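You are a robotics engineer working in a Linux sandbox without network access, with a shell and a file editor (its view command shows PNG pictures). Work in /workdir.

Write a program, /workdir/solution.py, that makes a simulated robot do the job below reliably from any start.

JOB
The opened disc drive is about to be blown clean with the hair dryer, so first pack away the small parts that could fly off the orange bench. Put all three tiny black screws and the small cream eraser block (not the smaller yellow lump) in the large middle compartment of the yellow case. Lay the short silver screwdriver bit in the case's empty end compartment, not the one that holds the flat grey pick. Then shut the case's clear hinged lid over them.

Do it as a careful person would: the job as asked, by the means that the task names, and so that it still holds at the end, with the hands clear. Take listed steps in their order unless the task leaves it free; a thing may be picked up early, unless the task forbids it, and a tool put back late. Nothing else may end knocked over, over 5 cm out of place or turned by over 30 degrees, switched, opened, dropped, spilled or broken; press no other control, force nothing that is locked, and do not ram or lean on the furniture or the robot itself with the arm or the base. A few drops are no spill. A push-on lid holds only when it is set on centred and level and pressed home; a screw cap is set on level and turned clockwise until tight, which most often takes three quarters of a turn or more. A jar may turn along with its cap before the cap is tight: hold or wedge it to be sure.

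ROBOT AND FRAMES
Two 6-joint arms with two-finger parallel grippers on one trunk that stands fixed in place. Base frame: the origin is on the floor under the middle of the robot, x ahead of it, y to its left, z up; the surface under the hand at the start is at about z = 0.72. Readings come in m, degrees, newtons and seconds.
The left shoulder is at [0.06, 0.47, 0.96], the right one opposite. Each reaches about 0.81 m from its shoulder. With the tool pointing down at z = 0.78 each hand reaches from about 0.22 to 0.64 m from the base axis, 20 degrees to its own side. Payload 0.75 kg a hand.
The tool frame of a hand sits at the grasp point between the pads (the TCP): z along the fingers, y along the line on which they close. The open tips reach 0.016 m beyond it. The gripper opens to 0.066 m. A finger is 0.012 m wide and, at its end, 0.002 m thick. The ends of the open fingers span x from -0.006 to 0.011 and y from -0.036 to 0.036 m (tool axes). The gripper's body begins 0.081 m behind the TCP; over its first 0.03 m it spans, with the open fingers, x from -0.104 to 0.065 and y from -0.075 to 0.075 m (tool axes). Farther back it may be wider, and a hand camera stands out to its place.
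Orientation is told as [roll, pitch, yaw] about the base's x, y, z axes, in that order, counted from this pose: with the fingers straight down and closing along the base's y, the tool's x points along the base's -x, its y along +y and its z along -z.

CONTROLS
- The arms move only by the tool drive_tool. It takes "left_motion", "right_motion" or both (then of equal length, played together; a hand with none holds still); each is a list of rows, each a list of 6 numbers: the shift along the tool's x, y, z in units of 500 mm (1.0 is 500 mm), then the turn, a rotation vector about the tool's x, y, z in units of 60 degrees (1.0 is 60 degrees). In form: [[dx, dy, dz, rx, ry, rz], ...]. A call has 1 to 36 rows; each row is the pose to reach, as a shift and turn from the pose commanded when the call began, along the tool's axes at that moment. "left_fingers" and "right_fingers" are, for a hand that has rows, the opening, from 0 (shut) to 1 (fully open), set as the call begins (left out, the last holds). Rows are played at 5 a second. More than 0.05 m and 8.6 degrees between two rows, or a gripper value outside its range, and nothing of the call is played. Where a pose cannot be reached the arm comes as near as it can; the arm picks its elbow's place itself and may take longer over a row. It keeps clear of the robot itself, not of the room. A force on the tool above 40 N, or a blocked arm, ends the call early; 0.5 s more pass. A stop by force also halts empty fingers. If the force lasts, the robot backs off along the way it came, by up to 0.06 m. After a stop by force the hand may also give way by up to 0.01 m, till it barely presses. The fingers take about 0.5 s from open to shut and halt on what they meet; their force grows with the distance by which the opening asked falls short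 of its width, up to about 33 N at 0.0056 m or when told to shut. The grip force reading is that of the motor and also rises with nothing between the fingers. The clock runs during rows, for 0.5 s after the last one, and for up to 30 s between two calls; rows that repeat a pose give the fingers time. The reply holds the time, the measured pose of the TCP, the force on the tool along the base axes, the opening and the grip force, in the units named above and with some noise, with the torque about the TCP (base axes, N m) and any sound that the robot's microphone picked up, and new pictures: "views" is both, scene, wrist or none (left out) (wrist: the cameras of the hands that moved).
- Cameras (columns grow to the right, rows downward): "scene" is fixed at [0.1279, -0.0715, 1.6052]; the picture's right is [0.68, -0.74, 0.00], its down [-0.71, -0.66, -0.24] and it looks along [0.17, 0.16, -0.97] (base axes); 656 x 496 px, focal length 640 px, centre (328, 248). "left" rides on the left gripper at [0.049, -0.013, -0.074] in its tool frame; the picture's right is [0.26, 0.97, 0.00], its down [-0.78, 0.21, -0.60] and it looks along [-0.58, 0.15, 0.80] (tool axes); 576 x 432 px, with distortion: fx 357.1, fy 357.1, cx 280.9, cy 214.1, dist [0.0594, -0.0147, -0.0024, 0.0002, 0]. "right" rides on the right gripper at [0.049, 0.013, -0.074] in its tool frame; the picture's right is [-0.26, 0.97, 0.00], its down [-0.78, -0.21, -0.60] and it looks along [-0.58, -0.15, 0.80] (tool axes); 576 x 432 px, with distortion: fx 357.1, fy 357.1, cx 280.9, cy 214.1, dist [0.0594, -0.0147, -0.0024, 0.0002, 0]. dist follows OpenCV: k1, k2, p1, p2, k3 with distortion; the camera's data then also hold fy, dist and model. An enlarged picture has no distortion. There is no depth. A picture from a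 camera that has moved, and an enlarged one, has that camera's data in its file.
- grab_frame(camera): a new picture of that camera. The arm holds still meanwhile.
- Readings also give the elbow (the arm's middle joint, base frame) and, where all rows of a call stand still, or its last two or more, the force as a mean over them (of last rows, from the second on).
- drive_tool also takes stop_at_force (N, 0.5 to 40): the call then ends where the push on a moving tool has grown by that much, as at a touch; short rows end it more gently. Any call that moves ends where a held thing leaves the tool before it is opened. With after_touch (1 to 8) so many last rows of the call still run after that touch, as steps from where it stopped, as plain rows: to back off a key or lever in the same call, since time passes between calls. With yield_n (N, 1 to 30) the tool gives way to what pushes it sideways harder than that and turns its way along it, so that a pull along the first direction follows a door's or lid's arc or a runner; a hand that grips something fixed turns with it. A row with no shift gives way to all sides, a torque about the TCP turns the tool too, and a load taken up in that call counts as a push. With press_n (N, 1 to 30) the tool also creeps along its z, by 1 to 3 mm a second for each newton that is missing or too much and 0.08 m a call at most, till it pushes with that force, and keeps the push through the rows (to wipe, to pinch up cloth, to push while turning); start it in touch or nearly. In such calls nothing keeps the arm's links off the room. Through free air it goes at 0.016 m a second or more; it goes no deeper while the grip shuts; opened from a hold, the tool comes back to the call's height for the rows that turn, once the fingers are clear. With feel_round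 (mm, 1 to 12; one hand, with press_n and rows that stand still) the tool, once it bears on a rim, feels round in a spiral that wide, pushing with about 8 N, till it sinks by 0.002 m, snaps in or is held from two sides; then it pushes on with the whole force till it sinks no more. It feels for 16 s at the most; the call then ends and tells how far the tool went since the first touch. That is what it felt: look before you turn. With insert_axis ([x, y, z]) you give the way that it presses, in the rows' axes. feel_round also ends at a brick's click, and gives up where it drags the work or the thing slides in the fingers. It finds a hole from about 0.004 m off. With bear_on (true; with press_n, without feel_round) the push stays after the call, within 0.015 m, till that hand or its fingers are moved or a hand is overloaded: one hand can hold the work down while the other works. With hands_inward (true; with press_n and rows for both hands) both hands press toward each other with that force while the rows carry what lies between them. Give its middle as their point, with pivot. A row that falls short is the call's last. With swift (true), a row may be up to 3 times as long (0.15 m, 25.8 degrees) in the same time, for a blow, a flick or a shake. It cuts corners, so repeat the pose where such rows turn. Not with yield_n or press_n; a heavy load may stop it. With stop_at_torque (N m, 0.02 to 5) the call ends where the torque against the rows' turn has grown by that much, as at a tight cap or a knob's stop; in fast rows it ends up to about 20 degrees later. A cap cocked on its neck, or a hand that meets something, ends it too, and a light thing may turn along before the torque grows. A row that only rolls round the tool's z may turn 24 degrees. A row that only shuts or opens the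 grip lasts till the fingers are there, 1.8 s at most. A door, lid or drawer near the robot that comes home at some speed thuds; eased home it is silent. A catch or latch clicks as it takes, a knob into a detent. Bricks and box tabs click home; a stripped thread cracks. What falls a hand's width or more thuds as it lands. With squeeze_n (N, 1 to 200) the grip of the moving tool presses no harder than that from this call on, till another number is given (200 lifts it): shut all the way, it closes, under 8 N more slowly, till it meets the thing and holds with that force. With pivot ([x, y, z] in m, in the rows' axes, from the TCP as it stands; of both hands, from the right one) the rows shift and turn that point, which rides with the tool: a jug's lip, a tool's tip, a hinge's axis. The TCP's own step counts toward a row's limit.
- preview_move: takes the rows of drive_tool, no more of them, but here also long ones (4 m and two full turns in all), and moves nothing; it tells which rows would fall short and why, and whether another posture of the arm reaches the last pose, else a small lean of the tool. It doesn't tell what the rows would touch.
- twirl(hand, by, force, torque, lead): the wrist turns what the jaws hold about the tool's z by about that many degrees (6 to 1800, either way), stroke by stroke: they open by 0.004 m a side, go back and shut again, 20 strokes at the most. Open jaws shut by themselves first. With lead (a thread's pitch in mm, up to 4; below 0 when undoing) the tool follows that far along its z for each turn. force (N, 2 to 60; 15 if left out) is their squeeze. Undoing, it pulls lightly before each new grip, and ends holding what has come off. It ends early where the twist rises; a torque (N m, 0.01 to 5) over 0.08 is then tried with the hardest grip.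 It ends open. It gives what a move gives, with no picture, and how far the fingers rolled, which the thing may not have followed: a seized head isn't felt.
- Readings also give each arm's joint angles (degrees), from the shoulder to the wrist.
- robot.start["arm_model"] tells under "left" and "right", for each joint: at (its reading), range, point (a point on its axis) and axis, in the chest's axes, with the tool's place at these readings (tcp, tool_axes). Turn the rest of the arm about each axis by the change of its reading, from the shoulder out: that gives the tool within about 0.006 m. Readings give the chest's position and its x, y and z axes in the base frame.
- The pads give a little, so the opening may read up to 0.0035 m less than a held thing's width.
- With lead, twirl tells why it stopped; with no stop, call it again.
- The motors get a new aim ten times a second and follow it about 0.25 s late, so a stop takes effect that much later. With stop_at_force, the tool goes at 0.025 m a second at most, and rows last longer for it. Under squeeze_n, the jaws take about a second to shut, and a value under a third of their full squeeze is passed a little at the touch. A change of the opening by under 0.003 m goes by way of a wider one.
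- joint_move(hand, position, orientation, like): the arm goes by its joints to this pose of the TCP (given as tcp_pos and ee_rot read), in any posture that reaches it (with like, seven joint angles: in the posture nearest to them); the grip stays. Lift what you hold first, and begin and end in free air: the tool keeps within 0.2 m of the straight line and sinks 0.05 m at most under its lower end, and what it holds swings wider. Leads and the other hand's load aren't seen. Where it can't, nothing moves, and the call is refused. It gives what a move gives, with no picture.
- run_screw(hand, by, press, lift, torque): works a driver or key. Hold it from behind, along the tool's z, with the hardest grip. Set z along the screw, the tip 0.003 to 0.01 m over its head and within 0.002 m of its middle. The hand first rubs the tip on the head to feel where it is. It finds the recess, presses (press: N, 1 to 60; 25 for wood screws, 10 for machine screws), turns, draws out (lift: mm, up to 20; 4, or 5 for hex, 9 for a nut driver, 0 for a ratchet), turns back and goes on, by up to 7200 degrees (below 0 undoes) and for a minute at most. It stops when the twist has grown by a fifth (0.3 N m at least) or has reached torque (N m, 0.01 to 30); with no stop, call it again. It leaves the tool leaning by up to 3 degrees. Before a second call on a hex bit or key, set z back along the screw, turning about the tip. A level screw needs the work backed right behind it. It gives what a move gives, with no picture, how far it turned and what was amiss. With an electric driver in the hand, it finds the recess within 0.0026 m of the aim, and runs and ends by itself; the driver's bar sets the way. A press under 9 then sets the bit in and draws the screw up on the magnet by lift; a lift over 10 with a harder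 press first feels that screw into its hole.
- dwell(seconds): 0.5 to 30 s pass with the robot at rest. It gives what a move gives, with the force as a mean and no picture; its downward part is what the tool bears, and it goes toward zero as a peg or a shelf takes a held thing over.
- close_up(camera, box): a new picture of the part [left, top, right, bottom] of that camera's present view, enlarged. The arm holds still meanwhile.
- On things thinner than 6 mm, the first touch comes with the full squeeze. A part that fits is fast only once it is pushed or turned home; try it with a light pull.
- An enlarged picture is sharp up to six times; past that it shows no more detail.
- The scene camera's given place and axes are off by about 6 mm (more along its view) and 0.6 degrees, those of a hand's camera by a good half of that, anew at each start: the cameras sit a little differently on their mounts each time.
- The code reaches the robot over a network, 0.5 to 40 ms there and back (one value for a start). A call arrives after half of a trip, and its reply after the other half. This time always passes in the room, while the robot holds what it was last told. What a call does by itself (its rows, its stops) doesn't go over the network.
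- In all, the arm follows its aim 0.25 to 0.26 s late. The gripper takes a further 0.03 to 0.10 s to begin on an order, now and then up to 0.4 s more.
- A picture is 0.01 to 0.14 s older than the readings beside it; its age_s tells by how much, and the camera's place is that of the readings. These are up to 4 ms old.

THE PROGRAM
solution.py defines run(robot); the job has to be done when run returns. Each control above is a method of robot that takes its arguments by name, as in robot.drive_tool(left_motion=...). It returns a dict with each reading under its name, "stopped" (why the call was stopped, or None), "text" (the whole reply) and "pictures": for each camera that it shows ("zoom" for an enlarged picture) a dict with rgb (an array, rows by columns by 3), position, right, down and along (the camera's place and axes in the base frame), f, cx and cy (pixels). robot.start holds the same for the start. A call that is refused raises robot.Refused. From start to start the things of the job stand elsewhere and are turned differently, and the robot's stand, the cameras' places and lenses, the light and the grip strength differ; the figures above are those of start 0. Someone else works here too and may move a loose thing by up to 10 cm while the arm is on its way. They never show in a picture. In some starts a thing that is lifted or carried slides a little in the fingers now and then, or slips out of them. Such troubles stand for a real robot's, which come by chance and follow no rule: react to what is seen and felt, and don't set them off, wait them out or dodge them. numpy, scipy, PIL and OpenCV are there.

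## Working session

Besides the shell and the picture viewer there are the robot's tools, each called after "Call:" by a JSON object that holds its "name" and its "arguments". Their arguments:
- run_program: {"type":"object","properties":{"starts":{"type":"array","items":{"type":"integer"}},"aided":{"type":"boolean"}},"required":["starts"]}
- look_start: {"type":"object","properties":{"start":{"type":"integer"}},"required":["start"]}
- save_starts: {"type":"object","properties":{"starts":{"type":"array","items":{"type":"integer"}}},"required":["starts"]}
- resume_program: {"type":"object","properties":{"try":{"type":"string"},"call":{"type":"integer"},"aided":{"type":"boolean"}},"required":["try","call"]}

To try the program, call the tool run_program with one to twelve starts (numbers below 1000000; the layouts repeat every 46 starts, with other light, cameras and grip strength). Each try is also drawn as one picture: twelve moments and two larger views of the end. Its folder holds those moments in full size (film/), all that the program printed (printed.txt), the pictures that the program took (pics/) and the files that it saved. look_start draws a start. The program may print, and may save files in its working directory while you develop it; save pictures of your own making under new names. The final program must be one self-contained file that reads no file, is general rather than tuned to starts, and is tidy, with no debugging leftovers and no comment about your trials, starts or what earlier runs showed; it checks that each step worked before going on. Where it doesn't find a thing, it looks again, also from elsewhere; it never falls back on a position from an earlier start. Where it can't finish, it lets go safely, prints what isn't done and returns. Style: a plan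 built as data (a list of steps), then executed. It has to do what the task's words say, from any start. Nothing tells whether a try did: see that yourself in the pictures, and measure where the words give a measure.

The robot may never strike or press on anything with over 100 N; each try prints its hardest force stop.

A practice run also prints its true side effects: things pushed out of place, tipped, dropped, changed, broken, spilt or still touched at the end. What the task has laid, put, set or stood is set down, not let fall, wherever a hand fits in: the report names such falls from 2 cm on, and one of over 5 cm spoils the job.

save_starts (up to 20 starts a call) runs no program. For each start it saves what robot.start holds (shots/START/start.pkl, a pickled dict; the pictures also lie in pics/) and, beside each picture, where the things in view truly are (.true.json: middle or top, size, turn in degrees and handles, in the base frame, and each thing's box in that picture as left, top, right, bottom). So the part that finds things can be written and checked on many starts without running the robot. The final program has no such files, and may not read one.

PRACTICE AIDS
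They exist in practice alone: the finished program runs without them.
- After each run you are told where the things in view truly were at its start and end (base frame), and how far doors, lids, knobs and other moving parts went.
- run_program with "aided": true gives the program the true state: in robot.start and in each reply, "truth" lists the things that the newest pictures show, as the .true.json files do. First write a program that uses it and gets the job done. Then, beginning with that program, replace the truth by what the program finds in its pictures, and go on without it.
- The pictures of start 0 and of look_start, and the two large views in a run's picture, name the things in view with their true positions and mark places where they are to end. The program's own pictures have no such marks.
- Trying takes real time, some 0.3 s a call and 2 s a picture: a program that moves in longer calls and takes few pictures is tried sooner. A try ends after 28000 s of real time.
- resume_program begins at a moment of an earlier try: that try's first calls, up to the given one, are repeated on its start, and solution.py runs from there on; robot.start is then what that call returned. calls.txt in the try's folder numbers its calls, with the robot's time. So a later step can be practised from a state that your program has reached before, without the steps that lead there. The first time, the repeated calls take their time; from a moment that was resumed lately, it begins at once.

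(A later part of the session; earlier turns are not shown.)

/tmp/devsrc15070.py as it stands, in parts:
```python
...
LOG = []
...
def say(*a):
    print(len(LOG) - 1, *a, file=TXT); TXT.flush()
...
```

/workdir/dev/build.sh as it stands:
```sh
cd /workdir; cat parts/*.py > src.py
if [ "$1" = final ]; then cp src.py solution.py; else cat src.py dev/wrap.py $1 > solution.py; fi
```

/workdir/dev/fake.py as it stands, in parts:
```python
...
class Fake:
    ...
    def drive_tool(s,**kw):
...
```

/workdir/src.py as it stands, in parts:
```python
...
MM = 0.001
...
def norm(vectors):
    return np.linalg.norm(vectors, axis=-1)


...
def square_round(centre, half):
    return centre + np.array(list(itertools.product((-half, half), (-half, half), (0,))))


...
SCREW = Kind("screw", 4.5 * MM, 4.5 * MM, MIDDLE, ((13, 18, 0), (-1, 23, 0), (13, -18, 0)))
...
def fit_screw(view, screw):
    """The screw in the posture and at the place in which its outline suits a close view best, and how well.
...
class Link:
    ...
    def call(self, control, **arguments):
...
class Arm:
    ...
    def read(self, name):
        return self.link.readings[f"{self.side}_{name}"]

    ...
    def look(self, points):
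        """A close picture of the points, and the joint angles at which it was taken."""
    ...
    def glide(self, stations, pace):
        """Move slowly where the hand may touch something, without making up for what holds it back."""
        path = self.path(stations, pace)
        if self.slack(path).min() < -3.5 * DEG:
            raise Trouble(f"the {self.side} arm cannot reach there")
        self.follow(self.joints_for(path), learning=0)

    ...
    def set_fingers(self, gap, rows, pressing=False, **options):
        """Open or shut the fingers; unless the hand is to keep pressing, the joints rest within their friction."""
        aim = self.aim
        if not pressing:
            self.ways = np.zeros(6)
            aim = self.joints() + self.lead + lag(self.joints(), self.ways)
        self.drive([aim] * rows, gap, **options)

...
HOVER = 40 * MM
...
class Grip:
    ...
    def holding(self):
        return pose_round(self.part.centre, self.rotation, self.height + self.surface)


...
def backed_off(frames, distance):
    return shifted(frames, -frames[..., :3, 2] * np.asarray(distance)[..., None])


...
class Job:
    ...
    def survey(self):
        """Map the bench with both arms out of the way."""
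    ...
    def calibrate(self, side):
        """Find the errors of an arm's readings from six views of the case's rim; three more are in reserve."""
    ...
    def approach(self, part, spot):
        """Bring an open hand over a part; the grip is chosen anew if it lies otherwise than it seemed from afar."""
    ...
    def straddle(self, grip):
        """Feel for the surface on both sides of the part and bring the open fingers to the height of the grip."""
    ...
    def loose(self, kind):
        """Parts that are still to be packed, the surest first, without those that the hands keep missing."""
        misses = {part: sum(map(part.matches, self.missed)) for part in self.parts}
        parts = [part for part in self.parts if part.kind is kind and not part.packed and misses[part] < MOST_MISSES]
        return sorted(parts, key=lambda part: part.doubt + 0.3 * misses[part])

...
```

```bash
cd /workdir && cat > dev/g19.py <<'E'

def trial(robot):
    rng = np.random.default_rng(1)
    r = robot.preview_move(left_motion=[[0] * 6]); say('PREVIEW', list(r), r['text'][:300])
    t0 = robot.dwell(seconds=.5)['clock']
    for _ in range(5): robot.grab_frame(camera='left')
    say('five frames', robot.dwell(seconds=.5)['clock'] - t0 - .5)
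    sign = 1
    for n in range(150):
        first = float(rng.choice([15.5, 6, 10, 30])); goal = float(rng.choice([1.35, 1.35, 1.7, 3])); rows = int(rng.integers(1, 4)); still = bool(rng.random() < .3)
        t = robot.drive_tool(left_motion=[[0] * 6] * 3, right_motion=[[0] * 6] * 3, left_fingers=first / 66, right_fingers=first / 66)
        sign = -sign; row = [0, 0, 0 if still else sign * .01, 0, 0, 0]
        rs = [robot.drive_tool(left_motion=[row] * rows, right_motion=[row] * rows, left_fingers=goal / 66, right_fingers=goal / 66)]
        rs += [robot.dwell(seconds=.5) for _ in range(3)]
        for s in ('left', 'right'):
            say('TRY', repr(dict(side=s, first=first, g0=round(t[s + '_finger_gap'] / MM, 1), goal=goal, still=still, seq=[(round(r['clock'] - t['clock'], 1), round(r[s + '_finger_gap'] / MM, 1), r[s + '_finger_force']) for r in rs])))
E
bash dev/build.sh dev/g19.py
```

```text
(no output)
```

Call:
{"name": "run_program", "arguments": {"starts": [147], "aided": true}}

```text
start 147: the program ran to its end; ended at 867 s after 758 calls; force stops 0; side effects: none; picture: runs/054_start147/film.png
truly, at the start (base frame, m): screw case middle well top [0.457, 0.002, 0.723], turned -45.0 degrees; laptop screw middle [0.549, -0.141, 0.723], turned -106.0 degrees; eraser middle [0.401, 0.066, 0.723], turned -51.0 degrees; driver bit middle [0.238, 0.115, 0.723], turned 154.0 degrees; screw case near well top [0.428, -0.027, 0.723], turned -45.0 degrees; clear case lid middle [0.499, -0.033, 0.774], turned to 110.0 degrees (shut 0.0, open 180.0); laser sled middle [0.565, 0.333, 0.76], slid to 0.0 (shut 0.0, open 0.016); near memory clip middle [0.604, 0.198, 0.748], turned to 0.0 degrees (shut 0.0, open 4.0); drive spindle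 middle [0.602, 0.324, 0.76], turned to -0.0 degrees (shut 0.0, open 360.0); prying pick middle [0.48, 0.048, 0.724], turned -45.0 degrees; disc tray middle [0.593, 0.339, 0.756], slid to 0.0 (shut 0.0, open 0.095); memory module middle [0.623, 0.227, 0.746], turned -40.0 degrees; disc drive middle [0.603, 0.323, 0.758], turned -56.0 degrees; opened laptop middle [0.612, 0.231, 0.74], turned -40.0 degrees; red meter plug middle [0.307, 0.401, 0.758], turned -57.0 degrees; black laptop lid middle [0.611, 0.23, 0.723], turned to -0.0 degrees (shut 0.0, open 125.0)
truly, at the end (base frame, m): screw case middle well top [0.457, 0.002, 0.723], turned -45.0 degrees; eraser middle [0.401, 0.066, 0.723], turned -51.0 degrees; driver bit middle [0.238, 0.115, 0.723], turned 154.0 degrees; screw case near well top [0.428, -0.027, 0.723], turned -45.0 degrees; clear case lid middle [0.499, -0.033, 0.774], turned to 110.0 degrees (shut 0.0, open 180.0); laser sled middle [0.565, 0.333, 0.76], slid to 0.0 (shut 0.0, open 0.016); near memory clip middle [0.604, 0.198, 0.748], turned to 0.0 degrees (shut 0.0, open 4.0); drive spindle middle [0.602, 0.324, 0.76], turned to -0.0 degrees (shut 0.0, open 360.0); disc tray middle [0.593, 0.339, 0.756], slid to 0.0 (shut 0.0, open 0.095); memory module middle [0.623, 0.227, 0.746], turned -40.0 degrees; prying pick middle [0.48, 0.048, 0.724], turned -45.0 degrees; disc drive middle [0.603, 0.323, 0.758], turned -56.0 degrees; opened laptop middle [0.612, 0.231, 0.74], turned -40.0 degrees; red meter plug middle [0.307, 0.401, 0.758], turned -57.0 degrees; black laptop lid middle [0.611, 0.23, 0.723], turned to -0.0 degrees (shut 0.0, open 125.0); zero knob middle [0.351, 0.433, 0.755], turned to -0.0 degrees (shut -90.0, open 90.0)
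truly, parts that move: clear case lid turns from 0 (shut) to 180 (open) degrees: 110 at the start, 110 to 110 on the way, 110 at the end; laser sled slides from 0 (shut) to 16 (open) mm: 0 at the start, 0 to 0 on the way, 0 at the end; near memory clip turns from 0 (shut) to 4 (open) degrees: 0 at the start, 0 to 0 on the way, 0 at the end; drive spindle turns from 0 (shut) to 360 (open) degrees: -0 at the start, -0 to -0 on the way, -0 at the end; disc tray slides from 0 (shut) to 95 (open) mm: 0 at the start, 0 to 0 on the way, 0 at the end; black laptop lid turns from 0 (shut) to 125 (open) degrees: -0 at the start, -0 to -0 on the way, -0 at the end; zero knob turns from -90 (shut) to 90 (open) degrees: -0 at the start, -0 to -0 on the way, -0 at the end
```

```bash
cd /workdir && head -4 runs/054_start147/dev.txt | cut -c1-500; python - <<'E'
import numpy as np,collections
R=[eval(l.split(' TRY ',1)[1]) for l in open('runs/054_start147/dev.txt') if ' TRY ' in l]
for goal in (1.35,1.7,3):
  for first in (15.5,6,10,30):
    r=[d for d in R if d['goal']==goal and d['first']==first]
    print('goal',goal,'first',first,len(r),'final',sorted(collections.Counter((d['side'][0],d['seq'][-1][1]) for d in r).items()))
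    for d in r:
        if max(abs(s[1]-d['seq'][-1][1]) for s in d['seq'])>.4 or max(s[2] for s in d['seq'])>1.5: print('     ',d['side'][0],d['g0'],'S' if d['still'] else '-',' '.join(f'{a}:{b}/{c:.0f}' for a,b,c in d['seq']))
E
```

```text
1    !! None ['every row is in reach']
1 PREVIEW ['stopped', 'text', 'every row is in reach', 'truth', 'pictures'] every row is in reach
8 five frames 0.6000000000000001
13 TRY {'side': 'left', 'first': 6.0, 'g0': 5.6, 'goal': 1.7, 'still': True, 'seq': [(1.9, 2.2, 0.2), (2.9, 2.2, 0.1), (3.9, 2.2, 0.1), (4.9, 2.2, 0.1)]}
goal 1.35 first 15.5 28 final [(('l', 0.3), 1), (('l', 0.9), 3), (('l', 1.0), 2), (('l', 1.4), 1), (('l', 1.5), 3), (('l', 1.9), 2), (('l', 2.0), 2), (('r', 0.3), 3), (('r', 0.7), 4), (('r', 0.9), 1), (('r', 1.4), 1), (('r', 1.5), 1), (('r', 1.7), 1), (('r', 1.9), 2), (('r', 2.4), 1)]
goal 1.35 first 6 30 final [(('l', 0.5), 1), (('l', 0.7), 1), (('l', 1.0), 2), (('l', 1.5), 2), (('l', 1.7), 1), (('l', 1.9), 4), (('l', 2.0), 3), (('l', 2.2), 1), (('r', 0.3), 2), (('r', 0.7), 1), (('r', 0.9), 2), (('r', 1.0), 1), (('r', 1.2), 2), (('r', 1.4), 1), (('r', 1.5), 4), (('r', 1.7), 1), (('r', 2.0), 1)]
      r 5.3 - 1.2:9.4/0 2.2:0.7/0 3.2:0.7/0 4.2:0.7/0
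goal 1.35 first 10 44 final [(('l', 0.3), 3), (('l', 0.5), 2), (('l', 0.7), 5), (('l', 0.9), 4), (('l', 1.0), 3), (('l', 1.4), 1), (('l', 1.9), 1), (('l', 2.0), 1), (('l', 2.2), 2), (('r', 0.3), 3), (('r', 0.5), 3), (('r', 0.7), 3), (('r', 0.9), 4), (('r', 1.0), 1), (('r', 1.7), 1), (('r', 1.9), 4), (('r', 2.0), 1), (('r', 2.2), 2)]
goal 1.35 first 30 36 final [(('l', 0.5), 1), (('l', 0.7), 2), (('l', 0.9), 1), (('l', 1.2), 1), (('l', 1.4), 3), (('l', 1.5), 1), (('l', 1.7), 1), (('l', 1.9), 5), (('l', 2.0), 2), (('l', 2.2), 1), (('r', 0.5), 2), (('r', 0.7), 1), (('r', 1.0), 1), (('r', 1.2), 3), (('r', 1.4), 2), (('r', 1.5), 3), (('r', 1.7), 2), (('r', 1.9), 2), (('r', 2.0), 1), (('r', 2.2), 1)]
goal 1.7 first 15.5 26 final [(('l', 0.9), 1), (('l', 1.0), 1), (('l', 1.2), 1), (('l', 1.4), 2), (('l', 1.5), 3), (('l', 1.7), 2), (('l', 1.9), 1), (('l', 2.0), 1), (('l', 2.6), 1), (('r', 1.0), 1), (('r', 1.2), 2), (('r', 1.4), 1), (('r', 1.7), 1), (('r', 1.9), 1), (('r', 2.0), 4), (('r', 2.4), 1), (('r', 2.6), 2)]
goal 1.7 first 6 16 final [(('l', 0.9), 1), (('l', 1.2), 1), (('l', 1.5), 1), (('l', 2.2), 1), (('l', 2.4), 3), (('l', 2.6), 1), (('r', 0.9), 3), (('r', 1.0), 2), (('r', 1.5), 1), (('r', 2.2), 1), (('r', 2.4), 1)]
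goal 1.7 first 10 14 final [(('l', 0.9), 3), (('l', 1.4), 2), (('l', 1.5), 1), (('l', 2.2), 1), (('r', 1.0), 1), (('r', 1.7), 1), (('r', 1.9), 2), (('r', 2.0), 1), (('r', 2.2), 1), (('r', 2.7), 1)]
goal 1.7 first 30 20 final [(('l', 0.7), 1), (('l', 0.9), 1), (('l', 1.0), 2), (('l', 1.4), 1), (('l', 1.5), 1), (('l', 1.7), 1), (('l', 1.9), 1), (('l', 2.2), 1), (('l', 2.6), 1), (('r', 0.9), 2), (('r', 1.0), 3), (('r', 1.4), 1), (('r', 2.0), 2), (('r', 2.4), 1), (('r', 2.6), 1)]
goal 3 first 15.5 24 final [(('l', 2.0), 3), (('l', 2.2), 1), (('l', 2.4), 1), (('l', 2.6), 1), (('l', 2.7), 1), (('l', 3.1), 1), (('l', 3.4), 1), (('l', 3.6), 2), (('l', 3.7), 1), (('r', 2.0), 1), (('r', 2.4), 1), (('r', 2.7), 1), (('r', 3.1), 2), (('r', 3.2), 2), (('r', 3.4), 1), (('r', 3.7), 2), (('r', 3.9), 1), (('r', 4.1), 1)]
goal 3 first 6 18 final [(('l', 2.4), 3), (('l', 2.7), 2), (('l', 3.1), 1), (('l', 3.2), 1), (('l', 3.6), 1), (('l', 3.7), 1), (('r', 2.0), 1), (('r', 2.2), 1), (('r', 2.4), 1), (('r', 2.6), 1), (('r', 3.1), 2), (('r', 3.6), 2), (('r', 3.7), 1)]
goal 3 first 10 24 final [(('l', 2.0), 1), (('l', 2.4), 3), (('l', 2.6), 1), (('l', 2.7), 3), (('l', 3.1), 1), (('l', 3.2), 2), (('l', 3.6), 1), (('r', 2.0), 1), (('r', 2.2), 1), (('r', 2.4), 1), (('r', 2.6), 3), (('r', 2.7), 2), (('r', 3.1), 1), (('r', 3.2), 2), (('r', 3.4), 1)]
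goal 3 first 30 20 final [(('l', 2.2), 1), (('l', 2.4), 1), (('l', 2.6), 1), (('l', 2.7), 1), (('l', 2.9), 1), (('l', 3.2), 2), (('l', 3.4), 2), (('l', 3.6), 1), (('r', 2.0), 1), (('r', 2.6), 1), (('r', 2.7), 2), (('r', 2.9), 1), (('r', 3.1), 2), (('r', 3.2), 1), (('r', 3.6), 2)]
```

```bash
cd /workdir && cat > dev/g20.py <<'E'

def trial(robot):
    job = Job(robot); job.survey(); job.calibrate('left'); job.calibrate('right')
    rng = np.random.default_rng(int(abs(job.room.case[0, 3]) * 1e6))
    part = None; used = []; sign = 1
    for n in range(60):
        if len(LOG) > CALLS: break
        try:
            if n: job.survey()
            ps = sorted((p for p in job.loose(SCREW) if p.doubt < .36 and not p.in_case and not any(norm(p.centre - u) < 8 * MM for u in used)), key=lambda p: p.centre[1])
            if not ps: break
            part = ps[(n + 1) % len(ps)]; job.tried = []
            try: grip = job.approach(part, SCREW.spots[0])
            except Trouble: job.missed += [part] * 2; raise
            arm = grip.arm; part = grip.part
            if not part.upright or abs(grip.pitch) > .2: used.append(part.centre); continue
            job.straddle(grip); other = 'left' if arm.side == 'right' else 'right'
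            rd = lambda: (round(job.link.readings['clock'] - t, 1), round(arm.read('finger_gap') / MM, 1), round(arm.read('finger_force'), 1))
            for cyc in range(60):
                goal = float(rng.choice([1.35, 1.9, 2.3, 2.6])); first = float(rng.choice([15.5, 30])); rows = int(rng.choice([1, 1, 2, 3])); seq = []; why = ''
                arm.set_fingers(first * MM, 2, cyc > 0, squeeze_n=200)
                k = len(LOG) - 1
                try:
                    t = job.link.readings['clock']; sign = -sign; arm.gap = goal * MM
                    r = job.link.call('drive_tool', **{arm.side + '_motion': [[0] * 6] * rows, other + '_motion': [[0, 0, sign * .01 * (i + 1) / rows, 0, 0, 0] for i in range(rows)], arm.side + '_fingers': goal / 66})
                    seq.append(rd()); why = r['stopped'] or ''
                    arm.set_fingers(None, 2, True); seq.append(rd())
                except Trouble as e: why = str(e)
                there = True
                if why or cyc % 10 == 9:
                    arm.set_fingers(15.5 * MM, 2, True)
                    s2, like = fit_screw(arm.look(square_round(part.centre, 20 * MM))[0], grip.part)
                    there = like > .6 and s2.upright and norm(s2.centre - grip.part.centre) < 5 * MM
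                say('TRY', repr(dict(k=k, goal=goal, first=first, seq=seq, why=why[-60:], there=bool(there))))
                if not there or why: break
            arm.set_fingers(15.5 * MM, 2, True)
            arm.glide([backed_off(grip.holding(), HOVER)], 10 * MM)
        except Trouble: pass
CALLS = 900
E
bash dev/build.sh dev/g20.py
```

```text
(no output)
```

Call:
{"name": "run_program", "arguments": {"starts": [124,129,143], "aided": true}}

```text
start 124: the program ran to its end; ended at 969 s after 902 calls; force stops 0; side effects: none; picture: runs/055_start124/film.png
truly, at the start (base frame, m): laptop screw middle [0.414, 0.153, 0.723], turned 88.0 degrees; screw case middle well top [0.375, -0.072, 0.723], turned -90.0 degrees; laptop screw middle [0.441, -0.315, 0.723], turned -100.0 degrees; eraser middle [0.349, 0.143, 0.723], turned -124.0 degrees; driver bit middle [0.421, 0.054, 0.723], turned 17.0 degrees; screw case near well top [0.333, -0.072, 0.723], turned -90.0 degrees; clear case lid middle [0.38, -0.126, 0.774], turned to 110.0 degrees (shut 0.0, open 180.0); hair dryer cord middle [0.493, -0.253, 0.726]; screw case middle [0.38, -0.07, 0.729], turned -90.0 degrees; prying pick middle [0.424, -0.055, 0.724], turned -90.0 degrees; mains tester middle [0.623, -0.211, 0.727], turned 5.0 degrees; flat screwdriver middle [0.665, -0.221, 0.729], turned 12.0 degrees; near memory clip middle [0.617, -0.038, 0.748], turned to 0.0 degrees (shut 0.0, open 4.0); test lead middle [0.507, 0.325, 0.73]; network plug middle [0.503, 0.356, 0.724], turned -137.0 degrees; memory module middle [0.651, -0.03, 0.746], turned -85.0 degrees
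truly, at the end (base frame, m): laptop screw middle [0.416, 0.151, 0.723], turned 61.0 degrees; screw case middle well top [0.375, -0.072, 0.723], turned -90.0 degrees; laptop screw middle [0.445, -0.313, 0.723], turned -118.0 degrees; eraser middle [0.349, 0.143, 0.723], turned -124.0 degrees; driver bit middle [0.421, 0.054, 0.723], turned 17.0 degrees; screw case near well top [0.333, -0.072, 0.723], turned -90.0 degrees; clear case lid middle [0.38, -0.126, 0.774], turned to 110.0 degrees (shut 0.0, open 180.0); hair dryer cord middle [0.493, -0.253, 0.726]; flat screwdriver middle [0.665, -0.221, 0.729], turned 12.0 degrees; mains tester middle [0.623, -0.211, 0.727], turned 5.0 degrees; rosin lump middle [0.592, -0.443, 0.744], turned -90.0 degrees; solder coil middle [0.621, -0.467, 0.746], turned -90.0 degrees; silver laptop lid middle [0.627, -0.46, 0.738], turned to -0.0 degrees (shut 0.0, open 130.0); silver laptop middle [0.627, -0.459, 0.727], turned -89.0 degrees; tweezer arm middle [0.636, -0.464, 0.745], turned to -0.0 degrees (shut 0.0, open 3.0); tweezers middle [0.643, -0.463, 0.741], turned 12.0 degrees
truly, parts that move: clear case lid turns from 0 (shut) to 180 (open) degrees: 110 at the start, 110 to 110 on the way, 110 at the end; near memory clip turns from 0 (shut) to 4 (open) degrees: 0 at the start, 0 to 0 on the way, 0 at the end; zero knob turns from -90 (shut) to 90 (open) degrees: -0 at the start, -0 to -0 on the way, -0 at the end; black laptop lid turns from 0 (shut) to 125 (open) degrees: -0 at the start, -0 to -0 on the way, -0 at the end; far memory clip turns from 0 (shut) to 4 (open) degrees: 0 at the start, 0 to 0 on the way, 0 at the end; laser sled slides from 0 (shut) to 16 (open) mm: 0 at the start, 0 to 0 on the way, 0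 at the end; silver laptop lid turns from 0 (shut) to 130 (open) degrees: -0 at the start, -0 to -0 on the way, -0 at the end; tweezer arm turns from 0 (shut) to 3 (open) degrees: -0 at the start, -0 to -0 on the way, -0 at the end

start 129: the program ran to its end; ended at 1121 s after 1052 calls; force stops 0; side effects: none; picture: runs/055_start129/film.png
truly, at the start (base frame, m): screw case middle well top [0.475, -0.072, 0.723], turned -90.0 degrees; laptop screw middle [0.5, -0.314, 0.723], turned 102.0 degrees; eraser middle [0.435, 0.051, 0.723], turned -116.0 degrees; driver bit middle [0.343, 0.081, 0.723], turned -94.0 degrees; screw case near well top [0.433, -0.072, 0.723], turned -90.0 degrees; clear case lid middle [0.48, -0.126, 0.774], turned to 110.0 degrees (shut 0.0, open 180.0); hair dryer cord middle [0.593, -0.253, 0.726]; screw case middle [0.48, -0.07, 0.729], turned -90.0 degrees; prying pick middle [0.524, -0.055, 0.724], turned -90.0 degrees; mains tester middle [0.722, -0.211, 0.727], turned 5.0 degrees; flat screwdriver middle [0.765, -0.221, 0.729], turned 11.0 degrees; near memory clip middle [0.717, -0.038, 0.748], turned to 0.0 degrees (shut 0.0, open 4.0); rosin lump middle [0.692, -0.443, 0.744], turned -90.0 degrees; memory module middle [0.751, -0.03, 0.746], turned -85.0 degrees; opened laptop middle [0.746, -0.019, 0.74], turned -85.0 degrees; solder coil middle [0.721, -0.467, 0.746], turned -90.0 degrees
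truly, at the end (base frame, m): laptop screw middle [0.464, 0.18, 0.723], turned 1.0 degrees; screw case middle well top [0.475, -0.072, 0.723], turned -90.0 degrees; eraser middle [0.435, 0.051, 0.723], turned -116.0 degrees; driver bit middle [0.343, 0.081, 0.723], turned -94.0 degrees; screw case near well top [0.433, -0.072, 0.723], turned -90.0 degrees; clear case lid middle [0.48, -0.126, 0.774], turned to 110.0 degrees (shut 0.0, open 180.0); test lead middle [0.607, 0.325, 0.73]; network plug middle [0.603, 0.356, 0.724], turned -137.0 degrees; red meter plug middle [0.651, 0.316, 0.758], turned -102.0 degrees; prying pick middle [0.524, -0.055, 0.724], turned -90.0 degrees; screw case middle [0.48, -0.07, 0.729], turned -90.0 degrees; floor fan vanes middle [0.283, -0.664, 0.99], turned to 0.0 degrees (shut 0.0, open 180.0); zero knob middle [0.704, 0.308, 0.755], turned to -0.0 degrees (shut -90.0, open 90.0); range dial middle [0.687, 0.352, 0.756], turned to -0.0 degrees (shut 0.0, open 330.0); black meter plug middle [0.668, 0.396, 0.758], turned -102.0 degrees; test lead middle [0.707, 0.364, 0.748]
truly, parts that move: clear case lid turns from 0 (shut) to 180 (open) degrees: 110 at the start, 110 to 110 on the way, 110 at the end; near memory clip turns from 0 (shut) to 4 (open) degrees: 0 at the start, 0 to 0 on the way, 0 at the end; black laptop lid turns from 0 (shut) to 125 (open) degrees: -0 at the start, -0 to -0 on the way, -0 at the end; far memory clip turns from 0 (shut) to 4 (open) degrees: 0 at the start, 0 to 0 on the way, 0 at the end; laser sled slides from 0 (shut) to 16 (open) mm: 0 at the start, 0 to 0 on the way, 0 at the end; silver laptop lid turns from 0 (shut) to 130 (open) degrees: -0 at the start, -0 to -0 on the way, -0 at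 the end; tweezer arm turns from 0 (shut) to 3 (open) degrees: -0 at the start, -0 to -0 on the way, -0 at the end; zero knob turns from -90 (shut) to 90 (open) degrees: -0 at the start, -0 to -0 on the way, -0 at the end

start 143: the program ran to its end; ended at 226 s after 167 calls; force stops 0; side effects: none; picture: runs/055_start143/film.png
truly, at the start (base frame, m): laptop screw middle [0.453, 0.063, 0.723], turned 111.0 degrees; screw case middle well top [0.492, -0.033, 0.723], turned -45.0 degrees; laptop screw middle [0.399, 0.065, 0.723], turned 38.0 degrees; eraser middle [0.447, 0.091, 0.723], turned -136.0 degrees; driver bit middle [0.339, -0.122, 0.723], turned -91.0 degrees; screw case near well top [0.463, -0.062, 0.723], turned -45.0 degrees; clear case lid middle [0.535, -0.068, 0.774], turned to 110.0 degrees (shut 0.0, open 180.0); prying pick middle [0.515, 0.013, 0.724], turned -45.0 degrees; screw case middle [0.495, -0.028, 0.729], turned -45.0 degrees; red meter plug middle [0.343, 0.366, 0.758], turned -57.0 degrees; test lead middle [0.306, 0.341, 0.73]; near memory clip middle [0.64, 0.162, 0.748], turned to 0.0 degrees (shut 0.0, open 4.0); laser sled middle [0.601, 0.297, 0.76], slid to 0.0 (shut 0.0, open 0.016); zero knob middle [0.386, 0.398, 0.755], turned to -0.0 degrees (shut -90.0, open 90.0); memory module middle [0.659, 0.192, 0.746], turned -40.0 degrees; opened laptop middle [0.647, 0.196, 0.74], turned -40.0 degrees
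truly, at the end (base frame, m): laptop screw middle [0.438, 0.063, 0.722], turned 90.0 degrees; screw case middle well top [0.492, -0.033, 0.723], turned -45.0 degrees; laptop screw middle [0.394, 0.065, 0.722], turned 114.0 degrees; eraser middle [0.447, 0.091, 0.723], turned -136.0 degrees; driver bit middle [0.339, -0.122, 0.723], turned -91.0 degrees; screw case near well top [0.463, -0.062, 0.723], turned -45.0 degrees; clear case lid middle [0.535, -0.068, 0.774], turned to 110.0 degrees (shut 0.0, open 180.0); range dial middle [0.343, 0.417, 0.756], turned to -0.0 degrees (shut 0.0, open 330.0); red meter plug middle [0.343, 0.366, 0.758], turned -57.0 degrees; test lead middle [0.349, 0.439, 0.748]; zero knob middle [0.386, 0.398, 0.755], turned to -0.0 degrees (shut -90.0, open 90.0); test lead middle [0.306, 0.341, 0.73]; network plug middle [0.28, 0.36, 0.724], turned -92.0 degrees; multimeter middle [0.375, 0.435, 0.737], turned -57.0 degrees; white network cable middle [0.223, 0.481, 0.736]; white usb lead middle [0.227, 0.481, 0.734]
truly, parts that move: clear case lid turns from 0 (shut) to 180 (open) degrees: 110 at the start, 110 to 110 on the way, 110 at the end; near memory clip turns from 0 (shut) to 4 (open) degrees: 0 at the start, 0 to 0 on the way, 0 at the end; laser sled slides from 0 (shut) to 16 (open) mm: 0 at the start, 0 to 0 on the way, 0 at the end; zero knob turns from -90 (shut) to 90 (open) degrees: -0 at the start, -0 to -0 on the way, -0 at the end; range dial turns from 0 (shut) to 330 (open) degrees: -0 at the start, -0 to -0 on the way, -0 at the end; black laptop lid turns from 0 (shut) to 125 (open) degrees: -0 at the start, -0 to -0 on the way, -0 at the end; far memory clip turns from 0 (shut) to 4 (open) degrees: 0 at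 the start, 0 to 0 on the way, 0 at the end
```

```bash
cd /workdir && cat > dev/t_g20.py <<'E'
import glob,collections,numpy as np,sys
import matplotlib; matplotlib.use('Agg'); import matplotlib.pyplot as plt
R=[]
for f in sorted(glob.glob('runs/%s_*/dev.txt'%sys.argv[1])):
    for l in open(f):
        if ' TRY ' in l:
            d=eval(l.split(' TRY ',1)[1],{'np':np}); d['run']=f.split('/')[1][-3:]; R.append(d)
E
python -c "import matplotlib" ; cat > dev/t_g20.py <<'E'
import glob,collections,numpy as np,sys
R=[]
for f in sorted(glob.glob('runs/%s_*/dev.txt'%sys.argv[1])):
    for l in open(f):
        if ' TRY ' in l:
            d=eval(l.split(' TRY ',1)[1],{'np':np}); d['run']=f.split('/')[1][-3:]; R.append(d)
for g in sorted({d['goal'] for d in R}):
    r=[d for d in R if d['goal']==g and len(d['seq'])==2]
    print('goal',g,len(r),'final force hist',np.histogram([d['seq'][1][2] for d in r],[0,.35,.7,1.2,2,3,4,8,40])[0])
    for first in (15.5,30):
        for lo,hi in ((0,.85),(.85,1.05),(1.05,1.3),(1.3,3)):
            q=[d for d in r if d['first']==first and lo<d['seq'][0][0]<=hi]
            if q: print('   ',first,lo,len(q),'force',np.histogram([d['seq'][0][2] for d in q],[0,.35,.7,1.2,2,3,4,8,40])[0],'wide',sum(d['seq'][0][1]>4 for d in q))
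    for d in r:
        if d['seq'][0][2]>4.5 or d['seq'][1][2]>4.5: print('      ',d['run'],d['first'],d['seq'])
for d in R:
    if not d['there'] or d['why']: print(d)
E
python dev/t_g20.py 055; grep -v TRY runs/055_start143/dev.txt | cut -c1-200 | tail -32
```

```text
goal 1.35 121 final force hist [60  0  1  1 20 25 14  0]
    15.5 0 6 force [1 0 0 0 1 2 2 0] wide 0
    15.5 0.85 13 force [7 0 0 0 1 3 2 0] wide 0
    15.5 1.05 31 force [14  0  1  0 10  3  3  0] wide 0
    15.5 1.3 8 force [5 0 0 0 0 3 0 0] wide 0
    30 0 9 force [6 0 0 0 0 2 0 1] wide 0
    30 0.85 8 force [5 0 0 0 2 0 1 0] wide 0
    30 1.05 34 force [16  0  0  0  6  7  5  0] wide 0
    30 1.3 12 force [6 0 0 0 2 4 0 0] wide 0
       124 30.0 [(0.7, 1.0, 24.4), (1.6, 2.0, 2.6)]
       129 30.0 [(0.9, 1.9, 4.6), (1.8, 1.9, 4.5)]
       129 30.0 [(1.3, 1.9, 5.1), (2.2, 1.9, 4.5)]
       129 15.5 [(1.2, 1.9, 3.7), (2.1, 1.9, 4.6)]
       129 15.5 [(1.2, 1.9, 4.7), (2.2, 1.9, 4.6)]
       129 15.5 [(0.9, 1.9, 4.5), (1.8, 1.9, 4.9)]
goal 1.9 135 final force hist [81 11 18 14 10  0  0  1]
    15.5 0 12 force [5 1 5 0 0 1 0 0] wide 0
    15.5 0.85 21 force [14  2  2  2  1  0  0  0] wide 0
    15.5 1.05 42 force [25  4  4  6  2  1  0  0] wide 0
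    30 0 10 force [6 0 0 2 2 0 0 0] wide 0
    30 0.85 13 force [8 0 1 2 2 0 0 0] wide 0
    30 1.05 36 force [25  3  5  2  0  0  1  0] wide 0
    30 1.3 1 force [0 1 0 0 0 0 0 0] wide 0
       143 30.0 [(1.2, 3.4, 7.2), (2.1, 3.4, 8.5)]
goal 2.3 120 final force hist [88 13  9 10  0  0  0  0]
    15.5 0 11 force [9 0 2 0 0 0 0 0] wide 0
    15.5 0.85 16 force [10  2  3  1  0  0  0  0] wide 0
    15.5 1.05 32 force [23  2  3  4  0  0  0  0] wide 0
    15.5 1.3 1 force [1 0 0 0 0 0 0 0] wide 0
    30 0 10 force [8 1 0 1 0 0 0 0] wide 0
    30 0.85 16 force [10  1  3  2  0  0  0  0] wide 0
    30 1.05 33 force [29  1  1  1  1  0  0  0] wide 0
    30 1.3 1 force [1 0 0 0 0 0 0 0] wide 0
goal 2.6 136 final force hist [114   9   9   4   0   0   0   0]
    15.5 0 6 force [3 1 2 0 0 0 0 0] wide 0
    15.5 0.85 19 force [15  2  2  0  0  0  0  0] wide 0
    15.5 1.05 36 force [31  1  3  1  0  0  0  0] wide 0
    15.5 1.3 1 force [1 0 0 0 0 0 0 0] wide 0
    30 0 13 force [12  0  1  0  0  0  0  0] wide 0
    30 0.85 15 force [12  1  2  0  0  0  0  0] wide 0
    30 1.05 46 force [37  3  5  1  0  0  0  0] wide 0
{'k': 229, 'goal': 2.6, 'first': 15.5, 'seq': [(1.1, 2.2, 0.1), (2.0, 2.2, 0.1)], 'why': '', 'there': False, 'run': '124'}
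{'k': 177, 'goal': 2.3, 'first': 15.5, 'seq': [(1.1, 1.5, 0.1), (2.0, 1.5, 0.0)], 'why': '', 'there': False, 'run': '129'}
{'k': 361, 'goal': 1.9, 'first': 15.5, 'seq': [(0.9, 2.3, 0.2), (1.8, 2.3, 0.0)], 'why': '', 'there': False, 'run': '129'}
{'k': 57, 'goal': 1.9, 'first': 30.0, 'seq': [(1.2, 2.4, 0.2), (2.1, 2.4, 0.1)], 'why': 'ng left the tool; the commanded pose is now the measured one', 'there': False, 'run': '143'}
{'k': 119, 'goal': 2.6, 'first': 15.5, 'seq': [(1.1, 1.9, 0.1), (2.0, 1.9, 0.1)], 'why': '', 'there': False, 'run': '143'}
9 survey [494.37 -31.03] 44.6 lid 108 s(452,60|0.28) s(398,62|0.28) b(338,-123|0.03) e(446,87|0.04) b(293,333|0.34)
21 cal left [ 0.71 -0.31  0.68 -0.48  1.39  0.86] [ 1.43  3.64 -2.17] [-0.04 -0.07 -0.06] [ 3.49 -6.37 -0.05] 6 [(62, 0.26), (62, 0.29), (62, 0.34), (62, 0.33), (62, 0.24), (57, 0.16)]
36 cal right [-0.05  0.08 -0.18 -0.2   2.41 -0.54] [ 0.9  -1.21  1.34] [ 0.51 -0.05 -0.05] [ 6.66 -1.9   0.12] 6 [(62, 0.25), (62, 0.35), (62, 0.32), (62, 0.47), (62, 0.43), (62, 0.32)]
39 grip screw [398.63  62.38] left [150.   0.   0.] t 1.1
42   seen screw [ 0.7  -0.63] 0.0 up 0.96
46   touch [-0.23 -0.01 -0.03]
58    !! stopped in row 2 (left hand): the held thing left the tool; the commanded pose is now the measured one ['stopped in row 2 (left hand): the held thing left the tool; the commanded pose is now 
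72 survey [494.34 -31.05] 44.7 lid 108 s(452,60|0.28) s(394,62|0.30) b(338,-123|0.01) e(446,87|0.04) b(293,333|0.42)
72 grip screw [452.5  60. ] left [225.  -5.   0.] t 1.3
75   seen screw [0.48 0.9 ] 0.0 up 0.94
79   touch [ 2.42 -1.95  0.15]
134 survey [494.35 -31.05] 44.7 lid 108 s(438,60|0.35) s(394,62|0.30) b(338,-123|0.03) e(446,87|0.04)
134 grip screw [394.5   62.75] left [105.   0.   0.] t 1.4
137   seen screw [ 1.7  -0.65] 10.0  0.92
137 grip screw [396.2  62.1] left [180.   0.   0.] t 1.2
141   seen screw [-1.8   1.03] 0.0  0.91
150 survey [494.35 -31.02] 44.7 lid 108 s(438,60|0.35) s(394,62|0.30) b(338,-123|0.03) e(446,87|0.04)
150 grip screw [438.25  60.75] left [90.  0.  0.] t 1.2
154   seen screw [ 2.38 -0.6 ] 0.0  0.92
154 grip screw [440.63  60.15] left [165.   0.   0.] t 1.5
158   seen screw [-1.15  1.47] 0.0  0.92
167 survey [494.36 -31.05] 44.7 lid 108 s(438,60|0.35) s(394,62|0.30) b(338,-123|0.03) e(446,87|0.04)Traceback (most recent call last):
  File "<string>", line 1, in <module>
    import matplotlib
ModuleNotFoundError: No module named 'matplotlib'
```

```bash
cd /workdir && python - <<'E'
import glob,numpy as np
for f in sorted(glob.glob('runs/055_*/dev.txt')):
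    R=[eval(l.split(' TRY ',1)[1]) for l in open(f) if ' TRY ' in l]
    for i,d in enumerate(R):
        if not d['there']:
            print(f[5:17],d['k'],' | '.join(f"{e['goal']},{e['first']:.0f}: {e['seq'][0][1]}/{e['seq'][0][2]} {e['seq'][-1][1]}/{e['seq'][-1][2]}" for e in R[max(i-9,0):i+1]))
E
for s in 124 129; do grep -E 'survey|!!' runs/055_start$s/dev.txt | cut -c1-170; done
```

```text
055_start124 229 2.3,30: 2.2/0.1 2.2/0.0 | 2.3,30: 2.5/0.1 2.5/0.0 | 1.35,16: 1.8/1.1 1.5/1.0 | 1.35,16: 1.0/0.2 1.0/0.1 | 1.9,30: 2.2/0.2 2.2/0.1 | 2.3,30: 2.5/0.2 2.5/0.0 | 2.3,30: 3.0/0.1 3.0/0.2 | 1.9,16: 2.0/0.0 2.0/0.0 | 2.3,30: 2.0/0.2 2.0/0.0 | 2.6,16: 2.2/0.1 2.2/0.1
055_start129 177 1.35,16: 1.5/2.3 1.5/2.0 | 1.35,30: 1.1/0.0 1.1/0.0 | 1.35,16: 2.3/0.0 2.3/0.1 | 1.9,16: 2.3/0.1 2.3/0.1 | 1.35,30: 2.3/0.0 2.3/0.1 | 1.9,30: 2.7/0.1 2.7/0.0 | 2.3,16: 3.0/0.1 3.0/0.1 | 1.35,30: 1.9/0.0 1.9/0.1 | 1.9,30: 1.9/0.0 1.9/0.1 | 2.3,16: 1.5/0.1 1.5/0.0
055_start129 361 1.9,30: 1.9/1.0 1.9/0.9 | 1.9,30: 2.3/0.1 2.3/0.2 | 2.6,30: 2.3/0.0 2.3/0.1 | 1.9,16: 2.3/0.2 2.3/0.1 | 2.6,30: 2.7/0.1 2.7/0.0 | 1.35,30: 1.9/3.3 1.9/2.0 | 2.6,16: 1.9/0.8 1.9/0.8 | 1.9,16: 2.3/0.1 2.3/0.3 | 1.35,30: 2.3/0.1 2.3/0.0 | 1.9,16: 2.3/0.2 2.3/0.0
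055_start143 57 1.9,30: 3.4/7.2 3.4/8.5 | 1.9,30: 2.4/0.2 2.4/0.1
055_start143 119 1.9,30: 2.2/1.4 2.1/0.6 | 1.35,30: 1.2/0.1 1.2/0.0 | 1.35,30: 0.3/0.1 0.3/0.0 | 2.6,30: 2.7/0.0 2.7/0.1 | 1.9,16: 1.3/0.0 1.3/0.0 | 2.6,16: 2.5/0.0 2.5/0.0 | 2.6,30: 3.2/0.1 3.2/0.1 | 1.35,16: 0.4/0.1 0.4/0.1 | 2.6,16: 3.0/0.0 3.0/0.1 | 2.6,16: 1.9/0.1 1.9/0.1
13 survey [390.81 -75.37] -1.0 lid 111 s(447,-319|0.17) s(568,-220|0.32) s(287,-8|0.22) s(427,147|0.18) b(434,48|0.00) e(363,138|0.11)
59 survey [390.81 -75.22] -0.8 lid 111 s(447,-319|0.18) s(568,-220|0.31) s(287,-8|0.20) s(427,147|0.19) b(434,48|0.00) e(363,138|0.11)
248 survey [390.8  -75.21] -0.8 lid 111 s(447,-319|0.17) s(568,-220|0.31) s(284,-2|0.24) s(427,147|0.19) b(434,48|0.01) e(363,138|0.11)
467 survey [390.8  -75.21] -0.8 lid 111 s(447,-319|0.17) s(567,-220|0.30) s(284,-2|0.24) s(429,145|0.20) b(434,48|0.00) e(363,138|0.11)
683 survey [390.81 -75.2 ] -0.8 lid 111 s(449,-317|0.18) s(568,-220|0.33) s(284,-2|0.23) s(429,145|0.20) b(434,48|0.00) e(363,138|0.11)
699 survey [390.8 -75.2] -0.8 lid 111 s(449,-317|0.19) s(568,-220|0.32) s(285,-1|0.23) s(429,145|0.20) b(434,48|0.00) e(363,138|0.11)
13 survey [492.38 -69.51] -0.1 lid 111 s(201,-458|0.33) s(512,-311|0.25) s(670,-212|0.37) s(496,36|0.17) s(485,184|0.31) b(484,-447|0.37) b(535,-447|0.36) e(447,52|0.05) 
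196 survey [492.4  -69.33] 0.1 lid 111 s(514,-304|0.26) s(670,-212|0.37) s(496,36|0.17) s(485,184|0.30) b(484,-447|0.37) b(535,-447|0.36) e(447,52|0.05) b(355,82|0.02)
380 survey [492.4  -69.38] -0.0 lid 111 s(514,-304|0.26) s(670,-212|0.37) s(496,36|0.17) s(480,183|0.28) b(484,-447|0.37) b(535,-447|0.36) e(447,52|0.05) b(355,82|0.02)
400 survey [492.4  -69.34] 0.1 lid 111 s(514,-304|0.26) s(670,-212|0.37) s(496,36|0.17) s(480,183|0.28) b(484,-447|0.37) b(535,-447|0.36) e(447,52|0.05) b(355,82|0.02)
416 survey [492.41 -69.31] 0.1 lid 111 s(514,-304|0.26) s(670,-212|0.36) s(496,36|0.17) s(480,183|0.28) b(484,-447|0.37) b(535,-447|0.36) e(447,52|0.05) b(355,82|0.02)
633 survey [492.4  -69.37] -0.0 lid 111 s(514,-304|0.26) s(670,-212|0.37) s(496,36|0.17) s(477,183|0.25) b(484,-447|0.37) b(535,-447|0.36) e(447,52|0.05) b(355,82|0.02)
849 survey [492.39 -69.3 ] 0.1 lid 111 s(514,-304|0.26) s(670,-212|0.37) s(496,36|0.17) s(477,181|0.19) b(484,-447|0.37) b(535,-447|0.36) e(447,52|0.05) b(355,82|0.02)
```

```bash
cd /workdir && grep -n "LEAST_GAP\|holds_something\|let_go" parts/*.py && grep -n -B2 -A40 "def fit_screw" parts/30_parts.py && grep -n "^SCREW\|^ERASER\|^BIT" -A1 parts/30_parts.py && cat dev/sub.py && python - <<'E'
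import glob,collections
c=collections.Counter()
for f in glob.glob('runs/050_*/dev.txt'):
    for l in open(f):
        if ' TRY ' in l:
            import numpy as np
            d=eval(l.split(' TRY ',1)[1],{'np':np})
            if not d['up'] and d['seq']: c[(d['seq'][-1][0],round(d['seq'][-1][1]))]+=1
print(sorted(c.items()))
E
```

```text
parts/10_base.py:100:LEAST_GAP = 1.35 * MM
parts/50_arm.py:223:            self.set_fingers(LEAST_GAP, 5, pressing or gap > 0, squeeze_n=200)
parts/50_arm.py:226:            if self.read("finger_gap") < LEAST_GAP:
parts/50_arm.py:230:    def let_go(self):
parts/50_arm.py:232:        if self.gap <= LEAST_GAP:
parts/50_arm.py:235:    def holds_something(self):
parts/50_arm.py:236:        return self.gap <= LEAST_GAP and self.read("finger_gap") > 0.5 * MM and self.read("finger_force") > 0.5
parts/70_job.py:218:        if not grip.arm.holds_something() or not -4.5 * MM < grip.arm.read("finger_gap") - grip.width < 3 * MM:
parts/70_job.py:241:        arm.let_go()
parts/70_job.py:267:            if grip.arm.holds_something():
parts/70_job.py:269:            grip.arm.let_go()
136-
137-
138:def fit_screw(view, screw):
139-    """The screw in the posture and at the place in which its outline suits a close view best, and how well.
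140-
141-    One that lies with its shank toward the camera looks as if it stood, so its known posture is favoured.
142-    """
143-    patch = Patch([view], on_bench(screw.centre), 14 * MM, 14 * MM, 0.125 * MM, screw.in_case)
144-    grey, dark = (values / np.percentile(values, 70) for values in (patch.tint, patch.red))
145-    black = np.clip(np.maximum(1.6 - 2 * grey, 2.4 - 6 * dark), 0, 1) * patch.clear
146-    neighbours = ndimage.binary_propagation(np.zeros_like(black), mask=black > 0.6, border_value=1)
147-    black[ndimage.binary_dilation(neighbours, iterations=4)] = 0
148-    half, fits = round(10 * MM / patch.step), []
149-    for upright, yaw in [(True, screw.yaw)] + [(False, yaw) for yaw in np.arange(0, 360, 10) * DEG]:
150-        outline = np.zeros((2 * half + 1, 2 * half + 1), np.float32)
151-        for points in view.ground(view.project(screw.centre + screw_shape(upright, yaw)), screw.centre[2]):
152-            cells = np.rint((points - screw.centre)[:, :2] / patch.step + half).astype(np.int32)
153-            cv2.fillConvexPoly(outline, cv2.convexHull(cells), 1)
154-        scores = cv2.matchTemplate(black.astype(np.float32), outline, cv2.TM_CCOEFF_NORMED)
155-        _, score, _, (column, row) = cv2.minMaxLoc(scores)
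156-        fits.append((replace(screw, centre=patch.grid[row + half, column + half], yaw=yaw, upright=upright), score))
157-    return max(fits, key=lambda fit: fit[1] + (0.02 if screw.upright else -0.1) * fit[0].upright)
158-
159-
6:SCREW_SECTIONS = np.array([[2.25, 0, 1.2], [1.15, 1.2, 6.4]]) * MM
7-
--
19:SCREW = Kind("screw", 4.5 * MM, 4.5 * MM, MIDDLE, ((13, 18, 0), (-1, 23, 0), (13, -18, 0)))
20:ERASER = Kind("eraser", 26 * MM, 12 * MM, MIDDLE, ((-12, -19, 0),))
21:BIT = Kind("bit", 40 * MM, 7 * MM, EMPTY_END, ((-45.7, -1, 90),))
22-
def sub(p,a,b,n=1):
    p='/workdir/'+(p if '/' in p else __import__('glob').glob(f'/workdir/parts/{p}*')[0][9:]);s=open(p).read()
    assert s.count(a)>=1,(p,a)
    assert n==0 or s.count(a)==n,(p,a,s.count(a))
    open(p,'w').write(s.replace(a,b))
[((0.5, 0), 2), ((0.6, 0), 1), ((1.0, 0), 2), ((1.0, 2), 1), ((1.2, 0), 1), ((2.7, 6), 1), ((3.1, 11), 1), ((3.1, 13), 1), ((3.1, 14), 1), ((3.2, 9), 1), ((3.3, 7), 1), ((3.3, 9), 1), ((3.3, 10), 1), ((3.3, 11), 1), ((3.4, 8), 2), ((3.4, 9), 3), ((3.4, 11), 1), ((3.4, 12), 1), ((3.4, 15), 1), ((3.5, 8), 1), ((3.5, 9), 2), ((3.5, 11), 2), ((3.5, 12), 2), ((3.5, 14), 2), ((3.6, 8), 4), ((3.6, 11), 2), ((3.6, 15), 1), ((3.8, 9), 1)]
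```

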